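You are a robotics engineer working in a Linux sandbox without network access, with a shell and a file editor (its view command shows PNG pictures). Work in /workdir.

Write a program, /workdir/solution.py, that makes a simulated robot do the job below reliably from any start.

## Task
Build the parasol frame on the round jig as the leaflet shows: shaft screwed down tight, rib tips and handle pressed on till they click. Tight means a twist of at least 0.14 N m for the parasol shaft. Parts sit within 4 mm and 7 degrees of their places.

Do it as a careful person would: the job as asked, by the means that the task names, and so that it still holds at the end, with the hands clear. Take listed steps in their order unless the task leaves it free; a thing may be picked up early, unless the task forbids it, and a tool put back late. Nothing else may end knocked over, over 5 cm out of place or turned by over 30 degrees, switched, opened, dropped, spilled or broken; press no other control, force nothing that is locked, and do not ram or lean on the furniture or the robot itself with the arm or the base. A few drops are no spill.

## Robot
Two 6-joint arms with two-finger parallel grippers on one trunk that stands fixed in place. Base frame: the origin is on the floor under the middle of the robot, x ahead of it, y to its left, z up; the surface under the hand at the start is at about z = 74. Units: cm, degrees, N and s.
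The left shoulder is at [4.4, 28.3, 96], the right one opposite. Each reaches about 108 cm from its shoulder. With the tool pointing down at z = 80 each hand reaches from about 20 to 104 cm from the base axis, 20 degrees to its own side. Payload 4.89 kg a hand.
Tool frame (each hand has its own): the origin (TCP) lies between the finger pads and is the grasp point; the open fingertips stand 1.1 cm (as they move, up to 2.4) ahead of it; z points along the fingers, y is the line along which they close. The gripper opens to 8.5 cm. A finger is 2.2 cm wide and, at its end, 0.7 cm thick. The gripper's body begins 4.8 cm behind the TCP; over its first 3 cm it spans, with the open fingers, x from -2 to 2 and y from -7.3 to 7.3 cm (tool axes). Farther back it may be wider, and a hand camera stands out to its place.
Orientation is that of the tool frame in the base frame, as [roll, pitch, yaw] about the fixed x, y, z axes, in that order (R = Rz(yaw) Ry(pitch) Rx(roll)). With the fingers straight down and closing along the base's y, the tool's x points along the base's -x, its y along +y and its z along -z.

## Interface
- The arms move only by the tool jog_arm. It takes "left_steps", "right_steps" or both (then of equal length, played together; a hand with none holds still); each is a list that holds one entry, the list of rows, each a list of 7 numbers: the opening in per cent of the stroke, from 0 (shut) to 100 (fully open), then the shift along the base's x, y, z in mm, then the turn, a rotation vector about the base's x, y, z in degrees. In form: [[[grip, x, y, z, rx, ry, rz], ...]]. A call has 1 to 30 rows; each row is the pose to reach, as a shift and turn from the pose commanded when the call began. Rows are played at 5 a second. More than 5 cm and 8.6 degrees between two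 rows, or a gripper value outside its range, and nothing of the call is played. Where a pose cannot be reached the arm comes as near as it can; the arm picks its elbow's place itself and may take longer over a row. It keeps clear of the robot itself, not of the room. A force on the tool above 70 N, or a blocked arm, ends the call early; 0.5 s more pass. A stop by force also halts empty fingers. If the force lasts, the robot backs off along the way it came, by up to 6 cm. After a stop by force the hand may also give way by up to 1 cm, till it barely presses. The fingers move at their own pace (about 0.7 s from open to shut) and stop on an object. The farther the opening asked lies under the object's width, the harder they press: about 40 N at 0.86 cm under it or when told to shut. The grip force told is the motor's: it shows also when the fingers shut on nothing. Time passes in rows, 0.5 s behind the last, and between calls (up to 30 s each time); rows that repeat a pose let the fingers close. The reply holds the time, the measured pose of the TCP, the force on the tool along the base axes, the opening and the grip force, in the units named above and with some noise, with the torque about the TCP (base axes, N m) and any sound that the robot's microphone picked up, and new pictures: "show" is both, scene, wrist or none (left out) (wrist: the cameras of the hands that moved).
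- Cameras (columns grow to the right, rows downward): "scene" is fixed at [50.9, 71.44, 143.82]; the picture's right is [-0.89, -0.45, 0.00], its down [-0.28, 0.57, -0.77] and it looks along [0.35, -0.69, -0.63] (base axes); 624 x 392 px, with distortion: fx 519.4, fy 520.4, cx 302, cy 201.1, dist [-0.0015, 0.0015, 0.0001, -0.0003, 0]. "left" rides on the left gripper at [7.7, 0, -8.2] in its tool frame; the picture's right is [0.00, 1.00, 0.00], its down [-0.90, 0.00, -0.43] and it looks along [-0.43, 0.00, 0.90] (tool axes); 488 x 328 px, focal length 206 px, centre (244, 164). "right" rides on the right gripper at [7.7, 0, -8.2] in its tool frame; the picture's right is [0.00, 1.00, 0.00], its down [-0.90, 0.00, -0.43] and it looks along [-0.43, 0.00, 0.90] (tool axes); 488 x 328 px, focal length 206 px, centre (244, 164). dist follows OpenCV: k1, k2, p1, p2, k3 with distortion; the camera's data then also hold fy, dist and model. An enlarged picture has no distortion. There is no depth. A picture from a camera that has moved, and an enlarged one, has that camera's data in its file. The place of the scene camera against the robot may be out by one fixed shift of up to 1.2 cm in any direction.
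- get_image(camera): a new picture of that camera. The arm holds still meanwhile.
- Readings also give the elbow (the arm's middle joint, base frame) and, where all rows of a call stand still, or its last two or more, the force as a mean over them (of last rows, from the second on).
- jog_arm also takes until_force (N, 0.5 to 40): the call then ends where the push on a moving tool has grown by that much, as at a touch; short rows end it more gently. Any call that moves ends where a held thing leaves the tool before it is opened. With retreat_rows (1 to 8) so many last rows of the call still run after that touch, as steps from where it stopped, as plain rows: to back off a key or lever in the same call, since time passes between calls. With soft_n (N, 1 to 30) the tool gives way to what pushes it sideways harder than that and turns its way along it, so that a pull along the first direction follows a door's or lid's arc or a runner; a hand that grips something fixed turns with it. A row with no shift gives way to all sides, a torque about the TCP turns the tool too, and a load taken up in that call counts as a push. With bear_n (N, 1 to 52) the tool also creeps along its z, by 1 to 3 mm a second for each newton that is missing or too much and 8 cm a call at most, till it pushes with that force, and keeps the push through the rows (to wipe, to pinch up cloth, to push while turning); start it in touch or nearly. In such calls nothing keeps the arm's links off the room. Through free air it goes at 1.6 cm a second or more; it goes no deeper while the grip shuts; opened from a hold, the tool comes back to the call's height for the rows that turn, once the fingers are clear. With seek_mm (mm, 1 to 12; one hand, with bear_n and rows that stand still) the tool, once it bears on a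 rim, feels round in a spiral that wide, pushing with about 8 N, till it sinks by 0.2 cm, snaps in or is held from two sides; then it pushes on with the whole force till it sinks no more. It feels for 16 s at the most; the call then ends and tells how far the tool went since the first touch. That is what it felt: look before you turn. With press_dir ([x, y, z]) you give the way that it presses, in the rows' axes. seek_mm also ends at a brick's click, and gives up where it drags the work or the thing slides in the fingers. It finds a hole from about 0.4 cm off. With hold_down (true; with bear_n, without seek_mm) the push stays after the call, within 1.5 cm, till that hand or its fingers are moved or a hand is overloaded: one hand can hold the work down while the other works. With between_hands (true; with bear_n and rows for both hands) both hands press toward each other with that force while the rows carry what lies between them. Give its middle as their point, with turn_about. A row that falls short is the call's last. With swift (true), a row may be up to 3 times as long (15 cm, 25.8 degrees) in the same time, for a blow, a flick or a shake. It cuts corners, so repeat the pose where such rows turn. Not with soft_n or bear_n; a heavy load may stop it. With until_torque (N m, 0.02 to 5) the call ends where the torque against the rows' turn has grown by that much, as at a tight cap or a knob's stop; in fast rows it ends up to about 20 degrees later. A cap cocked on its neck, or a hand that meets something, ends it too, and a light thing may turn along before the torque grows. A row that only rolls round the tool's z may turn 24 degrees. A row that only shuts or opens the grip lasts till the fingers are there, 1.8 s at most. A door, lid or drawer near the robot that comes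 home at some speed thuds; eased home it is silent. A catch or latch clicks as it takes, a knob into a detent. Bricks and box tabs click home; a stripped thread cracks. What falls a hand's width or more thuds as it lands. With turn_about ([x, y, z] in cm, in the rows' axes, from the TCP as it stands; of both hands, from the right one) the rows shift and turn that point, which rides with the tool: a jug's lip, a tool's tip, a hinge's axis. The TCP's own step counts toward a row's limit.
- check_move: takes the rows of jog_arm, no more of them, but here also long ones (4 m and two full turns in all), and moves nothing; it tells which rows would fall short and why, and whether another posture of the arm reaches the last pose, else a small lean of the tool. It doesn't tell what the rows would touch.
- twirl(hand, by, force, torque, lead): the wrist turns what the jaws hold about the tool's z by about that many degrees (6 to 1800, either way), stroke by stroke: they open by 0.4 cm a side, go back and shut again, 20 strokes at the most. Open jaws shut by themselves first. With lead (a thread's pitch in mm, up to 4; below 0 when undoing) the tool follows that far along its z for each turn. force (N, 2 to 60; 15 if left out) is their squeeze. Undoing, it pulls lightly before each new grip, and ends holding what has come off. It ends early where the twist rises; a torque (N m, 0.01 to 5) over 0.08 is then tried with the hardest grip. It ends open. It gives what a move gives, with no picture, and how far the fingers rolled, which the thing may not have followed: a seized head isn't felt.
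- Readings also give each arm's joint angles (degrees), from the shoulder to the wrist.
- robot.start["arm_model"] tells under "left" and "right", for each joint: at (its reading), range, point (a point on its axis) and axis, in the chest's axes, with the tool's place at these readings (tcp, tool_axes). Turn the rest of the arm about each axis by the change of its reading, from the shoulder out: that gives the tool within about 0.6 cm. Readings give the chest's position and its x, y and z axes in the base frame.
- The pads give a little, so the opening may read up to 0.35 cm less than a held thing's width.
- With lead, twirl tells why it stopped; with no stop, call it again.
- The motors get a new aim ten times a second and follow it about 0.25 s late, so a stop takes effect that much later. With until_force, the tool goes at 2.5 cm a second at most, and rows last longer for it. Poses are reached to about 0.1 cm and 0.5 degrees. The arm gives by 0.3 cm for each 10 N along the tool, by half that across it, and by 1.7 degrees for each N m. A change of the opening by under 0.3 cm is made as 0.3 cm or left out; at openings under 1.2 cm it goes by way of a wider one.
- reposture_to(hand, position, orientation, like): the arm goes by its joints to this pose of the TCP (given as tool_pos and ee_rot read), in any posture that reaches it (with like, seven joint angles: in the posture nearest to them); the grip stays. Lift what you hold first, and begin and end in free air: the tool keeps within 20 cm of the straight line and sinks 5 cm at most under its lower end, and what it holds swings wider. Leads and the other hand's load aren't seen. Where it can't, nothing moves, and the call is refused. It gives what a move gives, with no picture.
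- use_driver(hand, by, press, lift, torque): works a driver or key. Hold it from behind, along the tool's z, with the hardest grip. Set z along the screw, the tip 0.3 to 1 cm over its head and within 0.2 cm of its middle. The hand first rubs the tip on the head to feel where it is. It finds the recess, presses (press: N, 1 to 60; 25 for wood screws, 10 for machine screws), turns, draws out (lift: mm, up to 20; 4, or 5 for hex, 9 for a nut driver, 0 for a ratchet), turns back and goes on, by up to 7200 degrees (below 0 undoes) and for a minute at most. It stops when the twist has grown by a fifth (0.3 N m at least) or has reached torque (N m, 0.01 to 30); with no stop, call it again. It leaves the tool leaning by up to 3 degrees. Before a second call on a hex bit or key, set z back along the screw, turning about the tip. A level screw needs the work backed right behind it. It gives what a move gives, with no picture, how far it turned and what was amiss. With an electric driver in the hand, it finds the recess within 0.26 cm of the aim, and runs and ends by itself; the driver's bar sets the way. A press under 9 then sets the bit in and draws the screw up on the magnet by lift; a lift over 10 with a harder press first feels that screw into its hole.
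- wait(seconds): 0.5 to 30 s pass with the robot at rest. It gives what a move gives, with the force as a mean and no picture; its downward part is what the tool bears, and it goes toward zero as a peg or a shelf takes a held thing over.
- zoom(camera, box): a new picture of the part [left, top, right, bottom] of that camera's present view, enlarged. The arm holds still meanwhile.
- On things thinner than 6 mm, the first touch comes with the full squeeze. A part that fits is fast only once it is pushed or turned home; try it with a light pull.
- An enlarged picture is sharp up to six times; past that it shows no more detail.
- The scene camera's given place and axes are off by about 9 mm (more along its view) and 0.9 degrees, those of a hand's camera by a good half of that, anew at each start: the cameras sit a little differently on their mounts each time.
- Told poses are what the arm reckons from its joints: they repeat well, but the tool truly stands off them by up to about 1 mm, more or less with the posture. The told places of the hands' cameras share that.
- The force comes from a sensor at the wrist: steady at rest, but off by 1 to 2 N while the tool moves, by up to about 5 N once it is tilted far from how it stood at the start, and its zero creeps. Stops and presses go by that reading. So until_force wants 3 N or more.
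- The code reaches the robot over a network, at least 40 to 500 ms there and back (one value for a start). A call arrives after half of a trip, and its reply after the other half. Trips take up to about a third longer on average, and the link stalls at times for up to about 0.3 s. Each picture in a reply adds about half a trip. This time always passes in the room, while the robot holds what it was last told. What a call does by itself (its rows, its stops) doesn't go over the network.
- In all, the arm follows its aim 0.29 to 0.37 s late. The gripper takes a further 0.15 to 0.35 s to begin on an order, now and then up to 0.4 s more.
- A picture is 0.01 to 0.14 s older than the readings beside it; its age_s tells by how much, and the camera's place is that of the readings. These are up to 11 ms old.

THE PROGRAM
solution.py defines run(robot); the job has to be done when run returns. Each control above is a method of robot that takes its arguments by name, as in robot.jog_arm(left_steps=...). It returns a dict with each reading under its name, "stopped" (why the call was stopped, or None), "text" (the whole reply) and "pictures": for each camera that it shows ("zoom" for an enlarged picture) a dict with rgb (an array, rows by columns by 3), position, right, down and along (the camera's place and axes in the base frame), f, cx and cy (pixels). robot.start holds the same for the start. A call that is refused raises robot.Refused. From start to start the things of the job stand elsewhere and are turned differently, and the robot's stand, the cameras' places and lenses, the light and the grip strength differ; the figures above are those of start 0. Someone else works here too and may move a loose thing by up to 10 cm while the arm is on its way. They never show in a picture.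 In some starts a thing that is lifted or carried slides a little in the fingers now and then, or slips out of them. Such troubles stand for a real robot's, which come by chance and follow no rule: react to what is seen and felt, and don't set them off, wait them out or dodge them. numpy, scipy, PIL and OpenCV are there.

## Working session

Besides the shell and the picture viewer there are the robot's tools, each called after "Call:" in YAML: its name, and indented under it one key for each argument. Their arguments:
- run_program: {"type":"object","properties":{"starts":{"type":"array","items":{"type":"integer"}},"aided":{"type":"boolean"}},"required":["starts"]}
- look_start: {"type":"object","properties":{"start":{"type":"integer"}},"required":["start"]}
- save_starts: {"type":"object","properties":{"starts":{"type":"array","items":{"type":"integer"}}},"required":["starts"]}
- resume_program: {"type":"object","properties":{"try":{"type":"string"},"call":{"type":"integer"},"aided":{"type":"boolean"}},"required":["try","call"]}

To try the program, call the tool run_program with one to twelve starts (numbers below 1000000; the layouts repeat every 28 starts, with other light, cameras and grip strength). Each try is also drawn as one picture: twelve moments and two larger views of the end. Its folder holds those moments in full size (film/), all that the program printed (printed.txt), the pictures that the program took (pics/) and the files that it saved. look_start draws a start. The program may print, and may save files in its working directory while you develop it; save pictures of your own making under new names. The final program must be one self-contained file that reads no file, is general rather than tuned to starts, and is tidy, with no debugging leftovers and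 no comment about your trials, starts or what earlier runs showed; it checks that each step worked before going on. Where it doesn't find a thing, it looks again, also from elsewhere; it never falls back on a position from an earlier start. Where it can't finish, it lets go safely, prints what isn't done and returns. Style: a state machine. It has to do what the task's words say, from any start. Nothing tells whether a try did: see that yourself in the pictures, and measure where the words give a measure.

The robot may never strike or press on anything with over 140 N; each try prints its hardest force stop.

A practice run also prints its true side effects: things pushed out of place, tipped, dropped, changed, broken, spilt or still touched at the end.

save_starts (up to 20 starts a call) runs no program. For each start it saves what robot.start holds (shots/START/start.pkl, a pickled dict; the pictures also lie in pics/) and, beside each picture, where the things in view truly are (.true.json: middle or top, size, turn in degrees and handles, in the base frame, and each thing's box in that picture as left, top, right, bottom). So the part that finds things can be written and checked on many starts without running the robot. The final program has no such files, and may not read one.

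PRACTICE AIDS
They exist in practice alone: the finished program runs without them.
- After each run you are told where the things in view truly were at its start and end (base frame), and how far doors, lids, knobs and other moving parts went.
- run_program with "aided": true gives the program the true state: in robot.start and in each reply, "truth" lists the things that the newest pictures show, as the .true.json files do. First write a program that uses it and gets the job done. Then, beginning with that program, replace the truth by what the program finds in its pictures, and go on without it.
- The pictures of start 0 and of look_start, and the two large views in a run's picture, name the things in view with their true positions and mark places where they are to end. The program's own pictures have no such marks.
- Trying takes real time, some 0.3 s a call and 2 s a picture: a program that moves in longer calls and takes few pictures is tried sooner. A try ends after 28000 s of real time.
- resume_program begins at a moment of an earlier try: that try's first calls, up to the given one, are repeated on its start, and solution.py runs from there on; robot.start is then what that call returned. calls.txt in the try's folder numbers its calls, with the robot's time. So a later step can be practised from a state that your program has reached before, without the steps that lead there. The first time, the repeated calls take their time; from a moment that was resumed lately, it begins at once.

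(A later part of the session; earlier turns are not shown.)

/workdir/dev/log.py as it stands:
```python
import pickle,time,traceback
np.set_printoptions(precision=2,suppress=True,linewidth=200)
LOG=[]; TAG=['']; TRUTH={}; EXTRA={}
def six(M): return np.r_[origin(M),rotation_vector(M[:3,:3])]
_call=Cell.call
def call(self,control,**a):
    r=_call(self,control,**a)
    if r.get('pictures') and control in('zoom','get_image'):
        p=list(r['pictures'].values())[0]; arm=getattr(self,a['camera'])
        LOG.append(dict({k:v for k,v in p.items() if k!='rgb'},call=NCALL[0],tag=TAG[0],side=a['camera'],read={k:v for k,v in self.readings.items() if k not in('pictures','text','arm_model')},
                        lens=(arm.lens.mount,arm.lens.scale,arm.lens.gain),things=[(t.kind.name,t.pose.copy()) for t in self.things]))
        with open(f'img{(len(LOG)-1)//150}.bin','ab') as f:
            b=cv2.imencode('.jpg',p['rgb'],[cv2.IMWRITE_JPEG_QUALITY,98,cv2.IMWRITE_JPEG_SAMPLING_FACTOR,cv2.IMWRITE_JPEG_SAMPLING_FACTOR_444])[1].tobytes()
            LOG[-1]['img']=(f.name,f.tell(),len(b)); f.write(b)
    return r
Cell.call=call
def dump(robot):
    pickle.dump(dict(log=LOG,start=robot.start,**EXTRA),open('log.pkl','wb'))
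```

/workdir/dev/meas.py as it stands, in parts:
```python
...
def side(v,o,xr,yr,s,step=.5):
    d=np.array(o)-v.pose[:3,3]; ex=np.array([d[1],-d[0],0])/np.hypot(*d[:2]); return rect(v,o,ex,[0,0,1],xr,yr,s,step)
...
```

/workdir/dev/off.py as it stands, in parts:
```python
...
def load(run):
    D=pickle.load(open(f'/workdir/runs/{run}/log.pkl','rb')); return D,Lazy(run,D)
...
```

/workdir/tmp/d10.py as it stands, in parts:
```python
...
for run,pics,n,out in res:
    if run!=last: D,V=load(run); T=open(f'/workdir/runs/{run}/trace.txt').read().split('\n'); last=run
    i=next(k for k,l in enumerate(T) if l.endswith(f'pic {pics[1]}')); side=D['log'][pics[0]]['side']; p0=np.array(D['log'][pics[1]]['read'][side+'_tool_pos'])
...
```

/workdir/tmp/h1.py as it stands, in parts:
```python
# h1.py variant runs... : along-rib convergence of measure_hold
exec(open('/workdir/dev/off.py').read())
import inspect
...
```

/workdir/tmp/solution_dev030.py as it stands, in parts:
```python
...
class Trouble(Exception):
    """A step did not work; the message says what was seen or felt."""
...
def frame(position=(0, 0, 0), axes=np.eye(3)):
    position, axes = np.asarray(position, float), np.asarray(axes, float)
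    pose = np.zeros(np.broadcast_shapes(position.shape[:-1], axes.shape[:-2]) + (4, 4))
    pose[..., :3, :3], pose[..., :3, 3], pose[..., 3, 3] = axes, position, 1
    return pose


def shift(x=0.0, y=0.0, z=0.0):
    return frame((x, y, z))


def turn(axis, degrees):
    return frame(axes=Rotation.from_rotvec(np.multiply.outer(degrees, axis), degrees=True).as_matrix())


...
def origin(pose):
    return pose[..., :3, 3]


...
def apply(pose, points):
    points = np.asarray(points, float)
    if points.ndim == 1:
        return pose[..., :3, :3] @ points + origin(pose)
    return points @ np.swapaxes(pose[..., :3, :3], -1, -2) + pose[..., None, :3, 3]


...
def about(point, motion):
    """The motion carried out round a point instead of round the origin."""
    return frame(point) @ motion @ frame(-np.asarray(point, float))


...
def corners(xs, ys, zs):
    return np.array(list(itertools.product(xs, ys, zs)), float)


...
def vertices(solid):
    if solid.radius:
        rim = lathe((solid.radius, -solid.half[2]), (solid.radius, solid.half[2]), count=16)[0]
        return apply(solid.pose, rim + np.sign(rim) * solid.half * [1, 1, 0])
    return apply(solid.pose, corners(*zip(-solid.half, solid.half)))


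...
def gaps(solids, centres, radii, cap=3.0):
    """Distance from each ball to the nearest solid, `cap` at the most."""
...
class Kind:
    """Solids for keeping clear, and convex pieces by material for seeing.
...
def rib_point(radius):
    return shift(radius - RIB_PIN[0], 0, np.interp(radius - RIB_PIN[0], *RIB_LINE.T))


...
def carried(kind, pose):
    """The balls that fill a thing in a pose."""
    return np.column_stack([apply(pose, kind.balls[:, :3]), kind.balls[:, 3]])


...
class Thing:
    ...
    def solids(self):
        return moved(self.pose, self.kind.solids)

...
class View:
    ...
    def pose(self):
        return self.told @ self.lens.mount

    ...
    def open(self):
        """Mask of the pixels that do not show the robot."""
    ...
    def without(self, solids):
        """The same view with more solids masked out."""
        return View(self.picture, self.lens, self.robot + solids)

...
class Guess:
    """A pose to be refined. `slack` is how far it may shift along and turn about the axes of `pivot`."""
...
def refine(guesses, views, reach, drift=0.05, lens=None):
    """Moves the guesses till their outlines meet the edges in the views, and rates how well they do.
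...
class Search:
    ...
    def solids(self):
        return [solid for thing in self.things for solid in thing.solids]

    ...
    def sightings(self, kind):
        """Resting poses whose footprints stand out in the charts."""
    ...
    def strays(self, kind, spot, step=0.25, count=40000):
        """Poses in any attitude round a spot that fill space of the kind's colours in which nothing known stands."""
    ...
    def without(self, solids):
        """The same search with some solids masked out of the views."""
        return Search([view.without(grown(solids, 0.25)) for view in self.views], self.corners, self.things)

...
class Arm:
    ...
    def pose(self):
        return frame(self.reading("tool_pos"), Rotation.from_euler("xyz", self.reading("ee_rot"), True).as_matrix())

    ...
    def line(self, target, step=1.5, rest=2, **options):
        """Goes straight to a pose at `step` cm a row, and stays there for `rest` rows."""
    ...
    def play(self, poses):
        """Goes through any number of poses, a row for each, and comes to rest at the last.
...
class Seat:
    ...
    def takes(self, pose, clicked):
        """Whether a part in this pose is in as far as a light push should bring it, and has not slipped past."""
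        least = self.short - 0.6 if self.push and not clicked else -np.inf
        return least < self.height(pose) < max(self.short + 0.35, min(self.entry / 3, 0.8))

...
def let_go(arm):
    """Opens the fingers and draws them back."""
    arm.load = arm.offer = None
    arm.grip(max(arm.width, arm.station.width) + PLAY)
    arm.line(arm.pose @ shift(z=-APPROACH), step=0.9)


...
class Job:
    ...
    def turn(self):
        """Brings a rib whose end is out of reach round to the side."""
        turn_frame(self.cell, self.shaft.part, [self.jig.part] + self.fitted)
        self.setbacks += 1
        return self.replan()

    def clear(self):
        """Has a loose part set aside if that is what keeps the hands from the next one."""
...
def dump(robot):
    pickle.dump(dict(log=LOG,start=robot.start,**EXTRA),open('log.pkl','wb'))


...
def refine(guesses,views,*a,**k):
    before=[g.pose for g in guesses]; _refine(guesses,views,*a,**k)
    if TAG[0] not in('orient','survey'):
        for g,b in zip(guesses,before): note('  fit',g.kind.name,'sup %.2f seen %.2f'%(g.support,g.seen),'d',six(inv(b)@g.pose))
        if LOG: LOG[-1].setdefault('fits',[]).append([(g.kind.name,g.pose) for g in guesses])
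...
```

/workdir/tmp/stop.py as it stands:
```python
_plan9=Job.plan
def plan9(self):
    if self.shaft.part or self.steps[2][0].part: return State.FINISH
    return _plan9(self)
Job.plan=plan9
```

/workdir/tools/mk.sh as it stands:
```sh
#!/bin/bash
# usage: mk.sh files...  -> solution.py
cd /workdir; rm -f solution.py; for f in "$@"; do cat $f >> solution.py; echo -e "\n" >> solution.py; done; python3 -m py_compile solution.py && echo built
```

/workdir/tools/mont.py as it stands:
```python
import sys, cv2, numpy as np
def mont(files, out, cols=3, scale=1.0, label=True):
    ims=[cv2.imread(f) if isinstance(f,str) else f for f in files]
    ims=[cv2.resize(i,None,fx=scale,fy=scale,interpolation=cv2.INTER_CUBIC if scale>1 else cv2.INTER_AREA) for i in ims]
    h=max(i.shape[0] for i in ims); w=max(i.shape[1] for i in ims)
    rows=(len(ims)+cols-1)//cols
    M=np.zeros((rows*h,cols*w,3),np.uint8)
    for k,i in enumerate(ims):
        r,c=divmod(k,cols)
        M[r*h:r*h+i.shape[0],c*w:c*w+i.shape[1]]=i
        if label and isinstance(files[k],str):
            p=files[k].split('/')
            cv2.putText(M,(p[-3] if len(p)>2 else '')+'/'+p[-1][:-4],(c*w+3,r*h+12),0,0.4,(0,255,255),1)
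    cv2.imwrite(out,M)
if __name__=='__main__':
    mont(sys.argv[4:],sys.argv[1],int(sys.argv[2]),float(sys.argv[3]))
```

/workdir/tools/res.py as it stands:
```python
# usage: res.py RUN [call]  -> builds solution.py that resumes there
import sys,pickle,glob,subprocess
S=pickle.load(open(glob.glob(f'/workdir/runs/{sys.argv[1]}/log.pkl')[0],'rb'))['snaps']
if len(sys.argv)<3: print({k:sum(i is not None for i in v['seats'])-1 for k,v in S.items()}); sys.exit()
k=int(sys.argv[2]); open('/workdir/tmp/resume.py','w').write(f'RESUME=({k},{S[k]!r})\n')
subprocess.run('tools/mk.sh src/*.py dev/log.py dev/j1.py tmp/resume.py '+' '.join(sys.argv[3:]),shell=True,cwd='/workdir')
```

```bash
cd /workdir && cat > tmp/h4.py <<'P'
# end fits on logged holds
exec(open('/workdir/dev/off.py').read())
import re
CENTRE=shift(0.5,0,37)
def slide(s): return about(origin(CENTRE),turn(Y,-np.degrees(s/36)))
def piece(a,b): return np.vstack([apply(rib_point(r),corners([0],(-.2,.2),(-.275,.275))) for r in(a,b)])
ENDS=replace(RIB,shapes={black:[piece(1.42,2.9),piece(15.7,17.15)]},detail=60)
def ends(pose,v,marks,things):
    sc=lambda *w:[s for t in things if t not in w for s in t.solids]
    part=min((t for t in things if t.kind is RIB),key=lambda t:norm(t.middle-apply(pose,RIB.middle)))
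    g=Guess(ENDS,pose,(0,0,0,0,1,0),pose@CENTRE,sc(part))
    refine([g]+[Guess(m.kind,m.pose,m.kind.wobble,m.pose,sc(m)) for m in marks],[v],.9,drift=.1 if marks else .03)
    return g
out=[]
for run in sys.argv[2:]:
    run=run.split('/')[-1]
    D,V=load(run); L=D['log']; T=open(f'/workdir/runs/{run}/trace.txt').read()
    for i in range(len(L)-1):
        if L[i]['tag'] in('hover','insert') and L[i+1]['tag']==L[i]['tag'] and 'fits' not in L[i] and L[i+1].get('fits') and L[i+1]['fits'][0][0][0]=='rib':
            v=V[i+1]; logged=L[i+1]['fits'][-1][0][1]
            marks=[t for t in v.things if t.kind in(JIG,CROWN)] if L[i]['tag']=='insert' else []
            gs=[ends(logged@slide(s),v,marks,v.things) for s in(0,-.5,.5)]
            rest=T[T.index(f'pic {i+1}\n'):]; rest=re.split(r'\n[A-Z]| zoom ',rest)[0]
            n=len(re.findall(r' 2\d uf ',rest))
            out.append((run,i,L[i]['tag'],np.array([origin(inv(logged)@g.pose)[0] for g in gs]),gs[0].support,gs[0].seen,n))
pickle.dump(out,open(sys.argv[1],'wb'))
P
python3 - <<'P'
import numpy as np
P=np.array([(1.42, 4.675), (3.6, 4.675), (8.1, 5.2), (13.0, 6.57), (17.15, 8.25)])-[1.68,3.85]
x=np.linspace(P[0,0],P[-1,0],60); z=np.interp(x,*P.T); A=np.c_[2*x,2*z,np.ones(60)]; c=np.linalg.lstsq(A,x*x+z*z,rcond=None)[0]; print(c[:2],np.sqrt(c[2]+c[0]**2+c[1]**2))
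P
export OMP_NUM_THREADS=1; timeout 560 python3 tmp/h4.py tmp/ha.pkl runs/030_start* & timeout 560 python3 tmp/h4.py tmp/hb.pkl runs/027_start*; wait; cat > tmp/h5.py <<'P'
import pickle,numpy as np
np.set_printoptions(precision=2,suppress=True)
O=sum((pickle.load(open(f'/workdir/tmp/h{x}.pkl','rb')) for x in 'ab'),[])
for t in('hover','insert'):
    R=np.array([o[3] for o in O if o[2]==t]); print(t,len(R),'spread',np.percentile(np.ptp(R,axis=1),[50,75,90,97]),'shift',np.percentile(R[:,0],[3,10,25,50,75,90,97]))
R=np.array([o[3] for o in O if o[2]=='insert' and o[6]==1]); print('first go',len(R),np.percentile(R[:,0],[0,3,10,25,50,75,90,97,100]))
for p,o in zip(O,O[1:]):
    if o[2]=='insert' and (o[6]>1 or abs(o[3][0])>.2): print(o[0][-6:],o[1],'tries',o[6],o[3],'%.2f %.2f'%o[4:6],'| before',p[2],p[3])
P
python3 tmp/h5.py
```

```text
[-0.24022715 36.13787448] 35.33949218651941
hover 150 spread [0.01 0.07 0.48 0.98] shift [-0.26 -0.15 -0.1  -0.04  0.04  0.1   0.21]
insert 175 spread [0.27 0.68 1.22 1.58] shift [-0.29 -0.12 -0.07 -0.01  0.03  0.1   0.24]
first go 141 [-0.18 -0.12 -0.08 -0.04 -0.    0.03  0.09  0.17  0.53]
art101 81 tries 2 [ 0.16 -0.28  0.16] 0.74 0.48 | before hover [ 0.11 -0.14  0.12]
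art101 88 tries 3 [ 0.58 -1.13  0.59] 0.83 0.43 | before hover [ 0.48 -0.43  0.59]
art101 90 tries 3 [ 0.6  -0.96  0.61] 0.64 0.53 | before insert [ 0.58 -1.13  0.59]
art101 92 tries 1 [ 0.53 -0.12  0.54] 0.70 0.43 | before insert [ 0.6  -0.96  0.61]
art101 98 tries 3 [ 0.19 -1.51  0.19] 0.40 0.47 | before hover [0.23 0.21 0.24]
tart55 42 tries 3 [-0.11 -0.1   0.62] 0.85 0.52 | before hover [-0.15 -0.16 -0.14]
tart80 70 tries 3 [-0.06 -1.37 -0.06] 0.78 0.47 | before hover [-0.04 -0.05 -0.04]
tart81 67 tries 3 [-0.13 -0.37  0.65] 0.63 0.50 | before hover [-0.34 -0.35 -0.02]
tart83 63 tries 3 [-0.12 -0.12 -0.12] 0.83 0.47 | before hover [-0.19 -0.19 -0.19]
tart83 98 tries 3 [-0.41 -0.41  0.02] 0.87 0.48 | before hover [-0.48 -0.64  0.51]
tart83 100 tries 3 [ 0. -0.  0.] 0.62 0.47 | before insert [-0.41 -0.41  0.02]
tart98 88 tries 3 [-0.13 -0.14 -0.13] 0.85 0.47 | before hover [-0.06 -0.07  0.31]
tart98 95 tries 3 [-0.05 -0.06 -0.05] 0.87 0.47 | before hover [-0.08 -0.08 -0.07]
tart99 49 tries 3 [-0.35 -0.35  0.8 ] 0.80 0.50 | before hover [-0.45 -0.46 -0.44]
tart99 51 tries 3 [ 0.03 -0.42  0.61] 0.38 0.49 | before insert [-0.35 -0.35  0.8 ]
art112 63 tries 3 [-0.1  -0.11  0.29] 0.41 0.47 | before hover [-0.17 -0.18  0.21]
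art114 101 tries 3 [-0.33 -0.34 -0.33] 0.71 0.46 | before hover [-0.32 -0.32  0.45]
art114 103 tries 3 [-0.46 -0.46 -0.46] 0.81 0.47 | before insert [-0.33 -0.34 -0.33]
art115 101 tries 3 [-0.09 -0.09  0.15] 0.80 0.50 | before hover [-0.13 -0.13 -0.13]
art115 115 tries 3 [-0.1  -0.1   0.55] 0.72 0.42 | before hover [-0.04 -0.04 -0.04]
art116 64 tries 3 [ 0.01 -0.41  0.01] 0.88 0.46 | before hover [-0.21 -0.21  0.16]
art116 66 tries 3 [0.01 0.01 0.01] 0.87 0.52 | before insert [ 0.01 -0.41  0.01]
art116 82 tries 3 [-0.15 -0.16 -0.15] 0.85 0.47 | before hover [-0.11 -0.12 -0.11]
art116 84 tries 2 [-0.85 -0.84  0.36] 0.26 0.37 | before insert [-0.15 -0.16 -0.15]
art118 158 tries 3 [ 0.25 -0.78  0.79] 0.47 0.43 | before hover [ 0.26 -0.83  0.78]
art118 160 tries 3 [ 0.7  -0.86  0.7 ] 0.70 0.53 | before insert [ 0.25 -0.78  0.79]
art118 162 tries 1 [ 0.29 -0.81  0.68] 0.48 0.43 | before insert [ 0.7  -0.86  0.7 ]
art119 77 tries 3 [-0.14 -1.38  0.38] 0.42 0.46 | before hover [-0.09 -0.09 -0.09]
art120 74 tries 3 [-0.26 -0.26  0.48] 0.79 0.46 | before hover [-0.28 -0.29 -0.28]
art120 76 tries 3 [-0.29 -0.3   0.77] 0.75 0.50 | before insert [-0.26 -0.26  0.48]
art120 83 tries 2 [-0.07 -0.07  0.49] 0.43 0.46 | before hover [-0.01 -0.02 -0.01]
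art121 42 tries 3 [-0.12 -0.12 -0.09] 0.83 0.53 | before hover [-0.09 -0.1  -0.09]
art122 102 tries 3 [-0.12 -0.12 -0.12] 0.64 0.51 | before hover [-0.11 -0.11 -0.1 ]
tart74 49 tries 3 [-0.21 -0.22  0.14] 0.70 0.53 | before hover [-0.05 -0.05 -0.05]
tart74 72 tries 3 [-0.09 -0.09 -0.09] 0.85 0.47 | before hover [-0.08 -0.09 -0.08]
```

```bash
cd /workdir && tools/e <<'P'
sub('d_','''SPIGOT = 1.33
''','''RIB_ARC_CENTRE = shift(z=36.1)
SPIGOT = 1.33
''','''KEEPER = Kind(''','''RIB_ENDS = replace(RIB, detail=60, shapes={
    black: [np.vstack([apply(rib_point(radius), corners([0], (-0.2, 0.2), (-0.275, 0.275))) for radius in span])
            for span in ((1.42, 2.9), (15.7, 17.15))]})
KEEPER = Kind(''','''        return np.vstack([vertices(solid) for solid in self.solids])[:, 2]
''','''        return np.vstack([vertices(solid) for solid in self.solids])[:, 2]


def posts(things):
    """The solids that stand up from the jig's plate: its forks and its socket."""
    return [solid for thing in things if thing.kind is JIG for solid in thing.solids[1:]]
''')
sub('f_','''        forks = [solid for thing in self.things if thing.kind is JIG for solid in thing.solids[1:]]
        poses = clear.without(forks).strays(kind, spot) + [shift(z=0.4) @ pose for pose in self.sightings(kind)]
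''','''        poses = clear.without(posts(self.things)).strays(kind, spot)
        poses += [shift(z=0.4) @ pose for pose in self.sightings(kind)]
''')
sub('i_','''    """How a loose part is lifted: straight up unless something is over it, else rather toward the robot."""
    body = carried(part.kind, part.pose)
''','''    """How a loose part is lifted: straight up from a fork or if nothing is over it, else rather toward the robot."""
    body = carried(part.kind, part.pose)
    if gaps(posts(cell.things), body[:, :3], 0).min() < 0.1:
        return LIFT * Z
''')
sub('j_','''        raise Trouble(f"the {part.kind.name} is not seen in the fingers")
''','''        raise Trouble(f"the {part.kind.name} is not seen in the fingers")
    if part.kind is RIB:
        held = Guess(RIB_ENDS, held.pose, (0, 0, 0, 0, 1, 0), held.pose @ RIB_ARC_CENTRE, held.around)
        refine([held, *guesses], views[-1:], 0.8, drift=0.1)
''','''    """Finds how the part sits in the fingers and how the marks stand. A hold that has not changed gains by `trust`."""
''','''    """Finds how the part sits in the fingers and how the marks stand. A hold that has not changed gains by `trust`.

    Only its ends tell how far along its arc a rib is held; they are taken from the last view, which is from the side.
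    """
''','''    """Leads the held part into its seat, for which the tool is at `target`; tells whether it went in."""
''','''    """Leads the held part into its seat, for which the tool is at `target`; tells whether it went in.

    A rib may tilt the crown, so its push is eased off slowly: a crown that drops back can toss other ribs out.
    """
''','''    return seat.takes(arm.load.pose, arm.cell.clicks)
''','''    taken = seat.takes(arm.load.pose, arm.cell.clicks)
    if seat.kind is RIB:
        arm.line(frame(0.12 * seat.axis) @ arm.pose, step=0.03)
    return taken
''')
sub('k_','RIB_PIN[0] + 0.1, 0','RIB_PIN[0] + 0.12, 0')
P
awk 'length>120' src/*.py; python3 tools/res.py 030_start81; grep -n "turns without" -B46 runs/030_start99/trace.txt | cut -c1-120 | head -50; grep -n "^SCREW" runs/030_start99/trace.txt
```

```text
{121: 0, 140: 1, 172: 2, 207: 3, 227: 4, 250: 5, 276: 6, 329: 6, 370: 6, 372: 6, 419: 6, 469: 6, 518: 6, 566: 6, 615: 6, 661: 6}
722-     532 r 6  [82.15, -9.01, 94.54] F [-1.0, -0.6, -0.1] M [0.0, -0.11, 0.08] w 1.01 44.2  
723-     533 wait None pic 116
724-     534 wait None pic 116
725-     535 wait None pic 116
726-     536 r 3  [82.15, -9.01, 94.54] F [-0.9, -0.4, -0.2] M [0.05, -0.13, 0.0] w 2.83 0.0  
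727-     537 wait None pic 116
728-     538 wait None pic 116
729-     539 wait None pic 116
730-     540 r 30  [82.21, -8.98, 94.58] F [-0.3, -0.7, 0.2] M [0.11, -0.03, -0.01] w 2.83 0.1  
731-     541 r 6  [82.18, -8.98, 94.55] F [-0.7, -0.6, 0.6] M [0.08, -0.1, 0.01] w 2.83 0.0  
732-     542 r 3  [82.18, -8.99, 94.55] F [-1.0, -0.6, 0.3] M [0.06, -0.16, 0.01] w 0.95 44.5  
733-     543 r 30  [82.14, -9.04, 94.55] F [0.2, -0.5, 0.6] M [0.11, -0.04, 0.07] w 0.95 43.9  
734-     544 r 6  [82.12, -9.02, 94.53] F [-0.5, -0.4, -0.4] M [0.07, -0.05, 0.08] w 1.01 43.6  
735-     545 wait None pic 116
736-     546 wait None pic 116
737-     547 wait None pic 116
738-     548 r 3  [82.12, -9.02, 94.53] F [-0.6, -0.6, -0.1] M [0.08, -0.08, 0.0] w 2.83 0.0  
739-     549 wait None pic 116
740-     550 wait None pic 116
741-     551 wait None pic 116
742-     552 r 30  [82.12, -9.05, 94.54] F [-0.1, -0.3, 0.2] M [0.04, -0.03, 0.01] w 2.83 0.0  
743-     553 r 6  [82.1, -9.03, 94.53] F [-0.5, -0.7, 0.3] M [0.11, -0.08, 0.02] w 2.83 0.0  
744-     554 r 3  [82.1, -9.04, 94.54] F [-0.6, -1.0, 0.2] M [0.08, -0.07, 0.03] w 0.95 43.5  
745-     555 r 30  [82.19, -8.97, 94.56] F [-0.1, -0.1, 0.2] M [-0.01, -0.11, 0.05] w 0.95 43.9  
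746-     556 r 6  [82.19, -9.02, 94.55] F [-0.3, -0.4, 0.2] M [0.01, -0.03, 0.1] w 1.01 44.6  
747-     557 wait None pic 116
748-     558 wait None pic 116
749-     559 wait None pic 116
750-     560 r 3  [82.16, -8.96, 94.55] F [-1.2, -0.6, 0.1] M [0.09, -0.18, 0.01] w 2.83 0.0  
751-     561 wait None pic 116
752-     562 wait None pic 116
753-     563 wait None pic 116
754-     564 r 30  [82.1, -9.06, 94.61] F [-1.2, -0.8, 0.3] M [0.11, -0.16, 0.01] w 2.83 0.1  
755-     565 r 6  [82.16, -9.06, 94.6] F [-0.2, -0.6, -0.3] M [0.07, -0.03, 0.0] w 2.83 0.1  
756-     566 r 3  [82.16, -9.05, 94.6] F [-0.3, -0.6, -0.2] M [0.11, -0.06, 0.02] w 0.95 43.4  
757-     567 r 30  [82.13, -9.03, 94.58] F [0.9, -0.2, 1.2] M [0.04, 0.02, 0.06] w 1.01 44.3  
758-     568 r 6  [82.11, -9.02, 94.56] F [-1.0, 0.3, 0.3] M [-0.07, -0.06, 0.11] w 1.01 44.0  
759-     569 wait None pic 116
760-     570 wait None pic 116
761-     571 wait None pic 116
762-     572 r 3  [82.11, -9.03, 94.56] F [-0.5, -0.2, 0.3] M [0.02, -0.06, 0.02] w 2.83 0.1  
763-     573 wait None pic 116
764-     574 wait None pic 116
765-     575 wait None pic 116
766-     576 r 30  [82.09, -9.0, 94.57] F [-0.7, -0.3, 0.0] M [0.04, -0.1, 0.01] w 2.83 0.1  
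767-     577 r 6  [82.09, -9.01, 94.55] F [-0.6, -0.7, 0.4] M [0.1, -0.09, 0.02] w 2.83 0.2  
768:  !! the shaft turns without seating
547:SCREW call 357 t 1042.9
803:SCREW call 607 t 1653.9
```

```bash
cd /workdir && awk 'NR>=547 && NR<=900' runs/030_start99/trace.txt | grep -v wait | grep " r 6 \| r 3 \|^[A-Z]\| l [1-9] " | awk '{ if ($1 ~ /^[A-Z]/) print; else printf "%s %s %s w%s | ", $1,$3,$14,$16 } END {print ""}' | sed 's/\]//g' | fold -w 200; tools/tr 030_start99 335 360 | cut -c1-120; for f in runs/030_*/trace.txt runs/027_*/trace.txt; do grep -A400 "^SCREW" $f | grep "^SCREW\|^PLAN" | head -2 | awk '{printf "%s ", $3} END {printf "; "}'; done
```

```text
SCREW call 357 t 1042.9
362 3 0.02 w1.01 | 364 6 0.03 w1.01 | 368 3 0.02 w2.83 | 373 6 0.02 w2.83 | 374 3 0.02 w0.95 | 376 6 0.02 w0.95 | 380 3 0.01 w2.83 | 385 6 0.01 w2.83 | 386 3 0.02 w1.01 | 388 6 0.02 w1.01 | 392 3 0.01
 w2.83 | 397 6 0.02 w2.83 | 398 3 0.01 w1.01 | 400 6 0.02 w1.01 | 404 3 0.01 w2.83 | 409 6 0.01 w2.83 | 410 3 0.02 w1.01 | 412 6 0.03 w0.95 | 416 3 0.0 w2.83 | 421 6 0.02 w2.83 | 422 3 0.02 w1.01 | 42
4 6 0.02 w1.01 | 428 3 0.01 w2.83 | 433 6 0.02 w2.83 | 434 3 0.01 w0.95 | 436 6 0.01 w0.95 | 440 3 0.01 w2.83 | 445 6 0.01 w2.83 | 446 3 0.0 w1.01 | 448 6 0.07 w1.01 | 452 3 0.0 w2.83 | 457 6 0.01 w2.
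83 | 458 3 0.02 w1.01 | 460 6 0.06 w1.01 | 464 3 0.0 w2.83 | 469 6 0.0 w2.83 | 470 3 0.01 w1.01 | 472 6 0.08 w1.01 | 476 3 0.02 w2.83 | 481 6 0.01 w2.83 | 482 3 0.01 w1.01 | 484 6 0.08 w1.01 | 488 3 0
.0 w2.83 | 493 6 0.02 w2.83 | 494 3 0.04 w1.01 | 496 6 0.09 w1.01 | 500 3 0.02 w2.83 | 505 6 0.01 w2.83 | 506 3 0.03 w0.95 | 508 6 0.07 w1.01 | 512 3 0.01 w2.83 | 517 6 0.0 w2.83 | 518 3 0.02 w0.95 | 
520 6 0.09 w1.01 | 524 3 0.02 w2.83 | 529 6 0.02 w2.83 | 530 3 0.02 w0.95 | 532 6 0.08 w1.01 | 536 3 0.0 w2.83 | 541 6 0.01 w2.83 | 542 3 0.01 w0.95 | 544 6 0.08 w1.01 | 548 3 0.0 w2.83 | 553 6 0.02 w
2.83 | 554 3 0.03 w0.95 | 556 6 0.1 w1.01 | 560 3 0.01 w2.83 | 565 6 0.0 w2.83 | 566 3 0.02 w0.95 | 568 6 0.11 w1.01 | 572 3 0.02 w2.83 | 577 6 0.02 w2.83 | RECOVER call 577 t 1588.2
SURVEY call 577 t 1588.2
PLAN call 607 t 1653.9
SCREW call 607 t 1653.9
611 3 0.02 w0.95 | 613 6 0.12 w1.01 | 617 3 0.02 w2.83 | 622 6 0.03 w2.83 | 623 3 0.02 w0.95 | 625 6 0.12 w1.01 | 629 3 0.01 w2.83 | 633 3 0.02 w3.75 | 637 7 0.14 w3.81 | 642 3 0.13 w1.93 | 643 3 0.22
 w1.93 | 647 3 0.28 w1.93 | 651 3 0.38 w1.96 | 655 3 0.4 w1.96 | 662 3 0.13 w3.81 | 666 3 0.11 w4.73 | 667 7 0.08 w4.73 | PLAN call 667 t 1788.8
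PICK call 667 t 1788.8
668 7 0.09 w4.73 | 673 3 0.03 w2.24 | HOVER call 674 t 1810.0
INSERT call 674 t 1810.0
CHECK call 684 t 1856.1
685 3 0.01 w3.19 | PLAN call 688 t 1860.2

 335 l 17 [42.01 30.02 105.94] F [.8 .0 .2] w 1.29 .0
 336 r 9 [85.38 -.12 94.92] F [-1.4 -1.3 .0] w 1.93 .1
 337 r 18 [84.64 -50.17 89.31] F [.3 .2 .0] w 1.93 .1
 338 zoom right pic 110
 fit shaft sup .80 seen .77 d [ .06 -.05 .01 .04 .11 -. ]
 339 r 12 uf [84.65 -50.17 85.14] F [-.7 -.4 .3] w 1.93 .0
 340 r 3 [84.64 -50.16 85.15] F [-.7 -.3 .5] w 1.01 43.1
 341 r 9 uf [84.63 -50.15 88.65] F [-.4 -.2 -.2] w 1.01 43.5
HOVER call 341 t 986.3
 342 r 12 uf [87.01 -26.25 90.37] F [-.6 -.6 -.6] w 1.01 43.9
 343 r 12 uf [82.09 -9.01 96.68] F [-.2 -.1 .3] w 1.01 43.8
 344 zoom right pic 111
 345 l 25 [83.65 7.74 102.06] F [1.4 -1.2 -.3] w 1.29 .0
 346 zoom left pic 112
 fit shaft sup .69 seen 1.54 d [ .02 -.05 . -.16 -.16 -. ]
 fit shaft sup .69 seen 1.55 d [-.01 -.06 .04 -.25 -.45 -. ]
 fit shaft sup .71 seen 1.48 d [ . . . .13 -.04 -. ]
 hold d [ .02 -.05 . -.16 -.16 -. ]
INSERT call 346 t 1013.1
 347 l 25 [41.95 29.99 106.01] F [.8 .2 .1] w 1.29 .0
 348 r 6 uf [82.15 -8.97 92.69] F [-.7 -.1 -.8] w 1.01 43.6
 349 zoom right pic 113
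 350 l 25 [74.31 1.17 87.8] F [2.0 -1.8 .8] w 1.29 .0
 351 zoom left pic 114
 fit shaft sup .70 seen 1.32 d [-.04 .03 .03 .1 .23 . ]
 fit jig sup .53 seen .07 d [-. . . -. -. -.]
 fit crown sup .82 seen .74 d [-.01 .02 -.02 .1 . .26]
 fit shaft sup .71 seen 1.31 d [-.06 .04 .1 .17 .33 . ]
 fit shaft sup .71 seen 1.31 d [-.05 .06 .07 .18 .14 . ]
 hold d [-.04 .03 .03 .1 .23 . ]
 352 r 3 [82.09 -8.99 92.66] F [-.2 .4 -.4] w 1.01 43.3
 353 r 22 uf [82.13 -9.01 91.05] F [-.2 -.2 .2] w 1.01 43.5 stopped in row 18 (right hand): the force on the tool change
CHECK call 353 t 1038.6
 354 r 3 [82.13 -9.01 91.06] F [-.6 -.1 .3] w 1.96 .1
 355 r 7 [82.12 -9.03 95.24] F [-.3 -.2 .4] w 1.96 .0
 356 zoom left pic 115
 357 zoom right pic 116
 fit shaft sup .74 seen 1.89 d [ .05 -.03 -.02 .26 .24 -. ]
PLAN call 357 t 1042.9
SCREW call 357 t 1042.9
 358 l 25 [42.02 29.99 106.04] F [.2 .3 -.3] w 1.29 .1
 359 r 15 [79.92 -9.17 102.03] F [-.7 .2 .4] w 2.83 .0
 360 r 21 [82.04 -8.99 98.81] F [-.8 -.2 .3] w 2.83 .1
337 484 ; 429 611 ; 411 564 ; 483 685 ; 352 534 ; 321 572 ; 325 502 ; ; 343 491 ; 456 602 ; 376 527 ; 357 607 ; 326 561 ; 380 527 ; 438 644 ; 429 631 ; 422 597 ; 351 560 ; 511 670 ; 335 513 ; 378 510 ; 327 859 ; 488 652 ; 348 505 ; 
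```

```bash
cd /workdir && python3 - <<'P'
import re,glob,numpy as np
for f in sorted(glob.glob('runs/02[578]_*/trace.txt')+glob.glob('runs/030_*/trace.txt')):
    t=open(f).read()
    if 'SCREW' not in t: continue
    t=re.split(r'\n[A-Z]',t[t.index('SCREW'):])[0]
    R=[(float(m[0]),float(m[1]),float(m[2])) for m in re.findall(r'M \[\S+ \S+ (\S+)\] w (\S+) (\S+)',t)]
    s=[a[0]-b[0] for a,b in zip(R,R[1:]) if a[1]<1.2 and a[2]>5 and b[1]>2]
    n=[a[0]-b[0] for a,b in zip(R,R[1:]) if 1.7<a[1]<2.3 and a[2]>5 and b[1]>3]
    print(f[5:-10],max(r[2] for r in R),' '.join('%d'%round(100*x) for x in s),'|',' '.join('%d'%round(100*x) for x in n))
P
```

```text
025_start26 40.2 -3 3 -1 2 1 0 4 4 14 16 | 34
025_start27 41.4 1 1 1 1 2 2 2 5 5 8 8 7 6 9 8 10 | 31 19 20 23 23
025_start42 47.7 2 1 1 0 3 2 2 16 17 | 49
025_start43 41.6 2 1 2 1 1 1 0 10 8 | 28
025_start44 42.5 0 3 1 0 1 2 3 11 13 | 29
025_start45 43.6 -1 1 2 0 0 1 2 12 14 | 32
025_start46 46.4 1 2 2 2 2 5 3 6 0 15 16 | 40
025_start47 50.4 2 0 1 2 3 1 2 20 16 | 28
025_start48 40.5 1 -1 2 3 2 3 0 14 7 14 | 33
025_start49 51.2 1 2 2 1 3 0 2 16 15 | 28
025_start50 51.6 2 1 3 1 2 2 2 13 10 | 29
025_start51 49.5 2 2 0 2 3 1 2 16 13 | 39
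027_start112 41.7 2 1 3 2 0 1 2 14 15 | 24 21 25 28
027_start113 40.2 1 1 2 4 0 2 1 13 13 | 23
027_start114 41.3 1 3 0 1 2 1 1 7 8 8 7 9 8 10 | 28
027_start115 42.3 0 2 3 0 3 3 2 7 7 8 8 8 6 10 | 27
027_start116 50.3 1 1 2 6 1 4 2 6 4 5 9 15 21 | 35
027_start117 51.3 2 2 1 1 3 2 2 7 7 9 9 8 9 | 26
027_start118 41.2 -1 1 1 0 1 2 3 11 12 | 38
027_start119 42.7 4 -1 -1 -1 -1 1 3 5 -3 18 19 | 36
027_start120 42.5 -2 5 8 -3 7 0 1 6 3 24 | 28
027_start121 44.4 9 1 5 | -1 -5 -1 2 2
027_start122 49.5 3 0 2 0 0 1 0 11 13 | 32
027_start74 37.2 3 5 2 3 2 -1 9 0 2 18 15 | 38
028_start123 38.5 1 2 0 2 1 0 3 14 13 | 31
028_start125 49.4 2 2 3 1 2 2 2 3 3 16 14 | 24 27
028_start52 38.5 2 -1 6 2 4 -2 4 7 15 13 | 16 25
028_start53 39.5 1 1 3 0 2 2 0 11 14 | 45
028_start70 44.5 1 2 3 1 2 2 1 18 18 | 28
028_start71 40.4 0 2 0 2 2 1 1 14 14 | 24 39
028_start72 44.3 1 1 1 1 3 2 2 10 11 | 29
028_start73 49.5 0 2 2 0 2 1 1 11 13 | 23 30
028_start76 41.5 1 3 0 1 0 1 1 15 12 | 23 20 31
028_start79 37.4 1 3 2 0 1 1 1 14 17 | 36
030_start100 38.6 3 2 2 2 1 2 0 16 16 | 31
030_start101 41.6 1 0 3 0 1 0 2 13 14 | 35
030_start54 41.6 -2 -4 3 -2 1 -2 -3 3 8 23 21 | 29
030_start55 51.4 3 1 -1 1 -1 2 2 7 6 8 9 9 | 34
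030_start77 44.7 2 1 2 1 2 1 2 7 7 8 7 10 | 35
030_start78 44.3 2 2 1 3 1 2 1 10 10 | 23 28 24 29
030_start80 38.6 0 4 1 -2 -6 1 2 4 -1 16 18 | 35
030_start82 38.5 2 3 2 1 5 0 3 3 2 12 14 | 32
030_start83 44.2 -1 3 1 2 2 0 1 14 15 | 34
030_start98 45.3 1 0 2 0 0 2 1 12 16 | 28
030_start99 44.6 1 1 1 1 3 1 0 7 6 6 8 7 6 7 8 8 9 9 | 
```

```bash
cd /workdir && tools/e <<'P'
sub('j_','SEATED_TWIST = 0.08','THREAD_TURNS = 4\nSEATED_TWIST = 0.06','''    for _ in range(int(10 / turns)):''','''    for turned in np.arange(turns, 2 * THREAD_TURNS, turns):''','''        if firm_strokes == 2:
            return let_go(arm)
        arm.play(tools[::-1])
    raise Trouble("the shaft turns without seating")
''','''        if firm_strokes >= 2 and turned > THREAD_TURNS:
            break
        arm.play(tools[::-1])
    let_go(arm)
''')
P
python3 tools/res.py 030_start81 329 tmp/stop.py; wc -l solution.py
```

```text
built
2587 solution.py
```

Call:
resume_program:
  try: "030_start81"
  call: 329

```text
start 81: the program ran to its end; ended at 1446 s after 215 calls; force stops 0; side effects: none; picture: runs/037_start81/film.png
truly, at the start (base frame, cm): red crown middle [93.3, -27.6, 76.8], turned 59.0 degrees; parasol rib middle [84.4, 24.1, 78.2], turned 11.0 degrees; parasol rib middle [85.0, 21.0, 78.2], turned 11.0 degrees; parasol rib middle [85.6, 18.0, 78.2], turned 11.0 degrees; parasol rib middle [86.2, 15.0, 78.2], turned 11.0 degrees; parasol rib middle [86.8, 11.9, 78.2], turned 11.0 degrees; parasol rib middle [87.5, 8.9, 78.2], turned 11.0 degrees; keeper disc middle [70.4, -9.3, 74.4], turned 123.0 degrees; red runner middle [71.2, -20.8, 75.6], turned 110.0 degrees; red rib tip middle [71.7, -31.6, 75.2], turned -60.0 degrees; red rib tip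 middle [73.2, -34.3, 75.2], turned -60.0 degrees; red rib tip middle [74.8, -37.0, 75.2], turned -60.0 degrees; red rib tip middle [76.3, -39.6, 75.2], turned -60.0 degrees; red rib tip middle [77.9, -42.3, 75.2], turned -60.0 degrees; red rib tip middle [79.4, -45.0, 75.2], turned -60.0 degrees; parasol shaft middle [92.1, -50.8, 81.9], turned -67.0 degrees
truly, at the end (base frame, cm): red crown middle [87.2, -9.0, 78.4], turned 30.0 degrees; parasol rib middle [78.7, -14.0, 80.7], turned -150.0 degrees; parasol rib middle [87.3, 1.0, 80.7], turned 90.0 degrees; parasol rib middle [78.6, -4.1, 80.7], turned 150.0 degrees; parasol rib middle [100.4, -18.2, 78.5], turned 131.0 degrees; parasol rib middle [95.7, -4.1, 80.7], turned 30.0 degrees; parasol rib middle [87.3, -18.9, 80.7], turned -90.0 degrees; keeper disc middle [70.4, -9.3, 74.4], turned 123.0 degrees; red runner middle [71.2, -20.8, 75.6], turned 110.0 degrees; red rib tip middle [71.7, -31.6, 75.2], turned -60.0 degrees; red rib tip middle [73.2, -34.3, 75.2], turned -60.0 degrees; red rib tip middle [74.8, -37.0, 75.2], turned -60.0 degrees; red rib tip middle [76.3, -39.6, 75.2], turned -60.0 degrees; red rib tip middle [77.9, -42.3, 75.2], turned -60.0 degrees; red rib tip middle [79.4, -45.0, 75.2], turned -60.0 degrees; parasol shaft middle [92.1, -50.8, 81.9], turned -67.0 degrees
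PLAN: a rib is not in sight
PLAN: a rib is not in sight
PLAN: a rib is not in sight
PLAN: a rib is not in sight
PLAN: a rib is not in sight
PLAN: a rib is not in sight
PLAN: a rib is not in sight
PLAN: a rib is not in sight
Not done: rib, keeper disc, shaft, runner, handle, rib tip, rib tip, rib tip, rib tip, rib tip, rib tip, tightening the shaft
t 1445.6 calls 544 cpu 158 MB 273
```

```bash
cd /workdir && cat > tmp/lost.py <<'P'
_restore=restore
def restore(robot,S):
    job=_restore(robot,S); job.lost_at=np.array([95.8,-13.9,80.7]); return job
P
python3 tools/res.py 030_start81 329 tmp/stop.py tmp/lost.py; cat src/h_survey.py
```

```text
built
# ---------------------------------------------------------------- getting to know the workplace

TABLE_HEIGHT = 74.0
TALLEST_THING = 27.0
CALIBRATION_AIMS = [(-18, 0, 0), (-14, 28, 0), (-14, -28, 0), (-20, 0, 0), (-5, 30, 0), (-5, -30, 0), (-18, 0, 0)]
INVENTORY = {LEAFLET: 1, RACK: 1, STAND: 1, TRAY: 1,
             CROWN: 1, HANDLE: 1, RUNNER: 1, SHAFT: 1, KEEPER: 1, TIP: 6, RIB: 6}


def novelty(cameras, used):
    """How far camera poses are from the most alike of those used before, in cm and degrees."""
    return np.min([norm(origin(cameras) - origin(pose), axis=-1) + angle_between(cameras[..., :3, 2], pose[:3, 2])
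                   + 0.3 * angle_between(cameras[..., :3, 0], pose[:3, 0]) for pose in used] or [0], axis=0)


def furnish(cell, views, level):
    """Takes the table's place from the views. It stands in a corner, with a door frame before it in the right wall."""
    (front, right, _), (back, _, _) = cell.table = table_corners(views, level)
    cell.furniture = [block((0, 200), (-200, 200), (0, level)), block((back, 200), (-200, 200), (0, 250)),
                      block((0, 200), (-200, right), (0, 250)), block((0, front - 6), (-200, right + 3), (0, 250))]


def unexplored(cell):
    """A stand-in for whatever may be on the table."""
    near, far = cell.table
    return Thing(Kind("unknown", [block(*zip(near, far + TALLEST_THING * Z))], {}), frame())


def orient(cell, spread):
    """Finds the table and the jig from places that vary by `spread`, and calibrates both hand cameras on the jig."""
    overview = [arm.first_view for arm in cell.arms]
    for arm in cell.arms:
        arm.opening = 1.5
        arm.travel(frame([68, -20 * arm.sign, 114] + spread * cell.random.uniform([-1, -1, 0], 1)) @ DOWN)
        overview.append(arm.picture())
        arm.lens.balance(overview[-1].raw)
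    furnish(cell, overview, TABLE_HEIGHT)
    jig = Search(overview, cell.table, [], drift=0.6).find(JIG)
    if jig is None:
        raise Trouble("the jig is not in sight")
    cell.things, guesses = [unexplored(cell)], []
    for arm in cell.arms:
        arm.other.park()
        views = []
        for aim in CALIBRATION_AIMS:
            used = [view.pose for view in views]
            arm.face(jig.middle, (38, 44, 52),
                     lambda cameras: (lean(cameras) / 40) ** 2 - novelty(cameras, used) / 20, aim)
            views.append(arm.picture(apply(jig.pose, JIG.points)))
        guesses.append(Guess(JIG, jig.pose, (2, 2, 0.3, 0, 0, 5)))
        for reach in (1.2, 0.3):
            refine(guesses[-1:], views, reach, lens=arm.lens)
        if guesses[-1].support < 0.6:
            raise Trouble(f"the {arm.side} camera's pictures of the jig do not agree")
    offset, rotation = difference(guesses[1].pose, guesses[0].pose)
    jig.pose = about(jig.middle, twist(np.r_[offset, rotation] / 2)) @ guesses[0].pose
    return jig


def survey(cell, jig, fitted, earlier, seats, spot):
    """Looks over the whole table, from other camera poses than the `earlier` ones, and finds the loose things anew.

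    If a part for one of the `seats` was lost at a `spot`, that is looked at more closely. Returns the camera poses.
    """
    known = [thing for thing in cell.things if thing.kind in INVENTORY]
    (_, right, level), (_, left, _) = cell.table
    patches = [shift(jig.middle[0], y, level) for y in np.linspace(left - 22, right + 16, 9)]
    patches += [] if spot is None else list(frame(np.clip(spot + ring(4, 0, 4), *cell.table) + 3 * Z))
    views, used = [], []
    for patch in sorted(patches, key=lambda patch: -patch[1, 3]):
        arm = cell.left if patch[1, 3] > jig.middle[1] else cell.right
        arm.other.park()
        arm.face(origin(patch), (36, 42, 48),
                 lambda cameras: ((lean(cameras) - 28) / 13) ** 2 + cameras[..., 2, 3] / 20
                 - novelty(cameras, earlier + used) / 30)
        views += [arm.picture(), arm.picture(apply(patch, ring(13, 0)))]
        used.append(views[-1].pose)
    furnish(cell, views, origin(jig.pose)[2])
    search = Search(views, cell.table, [jig] + fitted)
    if all(thing.kind is not KEEPER for thing in fitted):
        search.things = [thing for thing in search.things if not (thing.kind is RIB and search.unseated(thing))]
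    for kind, count in INVENTORY.items():
        for _ in range(count - sum(thing.kind is kind for thing in search.things)):
            poses = [seat.pose for seat in seats if seat.kind is kind]
            if not search.find(kind, poses, spot if poses else None):
                search.things += [thing for thing in known if thing.kind is kind and not kind.stations]
                break
    cell.things = search.things
    return used
```

Call:
resume_program:
  try: "030_start81"
  call: 329

```text
start 81: the program ran to its end; ended at 1563 s after 241 calls; force stops 0; side effects: none; picture: runs/038_start81/film.png
truly, at the start (base frame, cm): red crown middle [93.3, -27.6, 76.8], turned 59.0 degrees; parasol rib middle [84.4, 24.1, 78.2], turned 11.0 degrees; parasol rib middle [85.0, 21.0, 78.2], turned 11.0 degrees; parasol rib middle [85.6, 18.0, 78.2], turned 11.0 degrees; parasol rib middle [86.2, 15.0, 78.2], turned 11.0 degrees; parasol rib middle [86.8, 11.9, 78.2], turned 11.0 degrees; parasol rib middle [87.5, 8.9, 78.2], turned 11.0 degrees; keeper disc middle [70.4, -9.3, 74.4], turned 123.0 degrees; red runner middle [71.2, -20.8, 75.6], turned 110.0 degrees; red rib tip middle [71.7, -31.6, 75.2], turned -60.0 degrees; red rib tip middle [73.2, -34.3, 75.2], turned -60.0 degrees; red rib tip middle [74.8, -37.0, 75.2], turned -60.0 degrees; red rib tip middle [76.3, -39.6, 75.2], turned -60.0 degrees; red rib tip middle [77.9, -42.3, 75.2], turned -60.0 degrees; red rib tip middle [79.4, -45.0, 75.2], turned -60.0 degrees; parasol shaft middle [92.1, -50.8, 81.9], turned -67.0 degrees
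truly, at the end (base frame, cm): red crown middle [87.2, -9.0, 78.4], turned 30.0 degrees; parasol rib middle [78.6, -14.0, 80.7], turned -150.0 degrees; parasol rib middle [87.2, 0.9, 80.7], turned 90.0 degrees; parasol rib middle [78.6, -4.1, 80.7], turned 150.0 degrees; parasol rib middle [95.8, -13.9, 80.7], turned -30.0 degrees; parasol rib middle [95.7, -4.1, 80.7], turned 30.0 degrees; parasol rib middle [87.2, -18.8, 80.7], turned -90.0 degrees; keeper disc middle [87.1, -9.0, 79.5], turned -83.0 degrees; red runner middle [71.2, -20.8, 75.6], turned 110.0 degrees; red rib tip middle [71.7, -31.6, 75.2], turned -60.0 degrees; red rib tip middle [73.2, -34.3, 75.2], turned -60.0 degrees; red rib tip middle [74.8, -37.0, 75.2], turned -60.0 degrees; red rib tip middle [76.3, -39.6, 75.2], turned -60.0 degrees; red rib tip middle [77.9, -42.3, 75.2], turned -60.0 degrees; red rib tip middle [79.4, -45.0, 75.2], turned -60.0 degrees; parasol shaft middle [92.1, -50.8, 81.9], turned -67.0 degrees
PLAN: a rib is not in sight
PICK: the right arm has no free way to [72.  4. 88.]
INSERT: the left arm stopped on its way: stopped in row 5 (left hand): the force on the tool changed by as much as was asked; the commanded pose now lies on the row's line, as far along as the tool got
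Not done: shaft, runner, handle, rib tip, rib tip, rib tip, rib tip, rib tip, rib tip, tightening the shaft
t 1563.3 calls 570 cpu 150 MB 462
```

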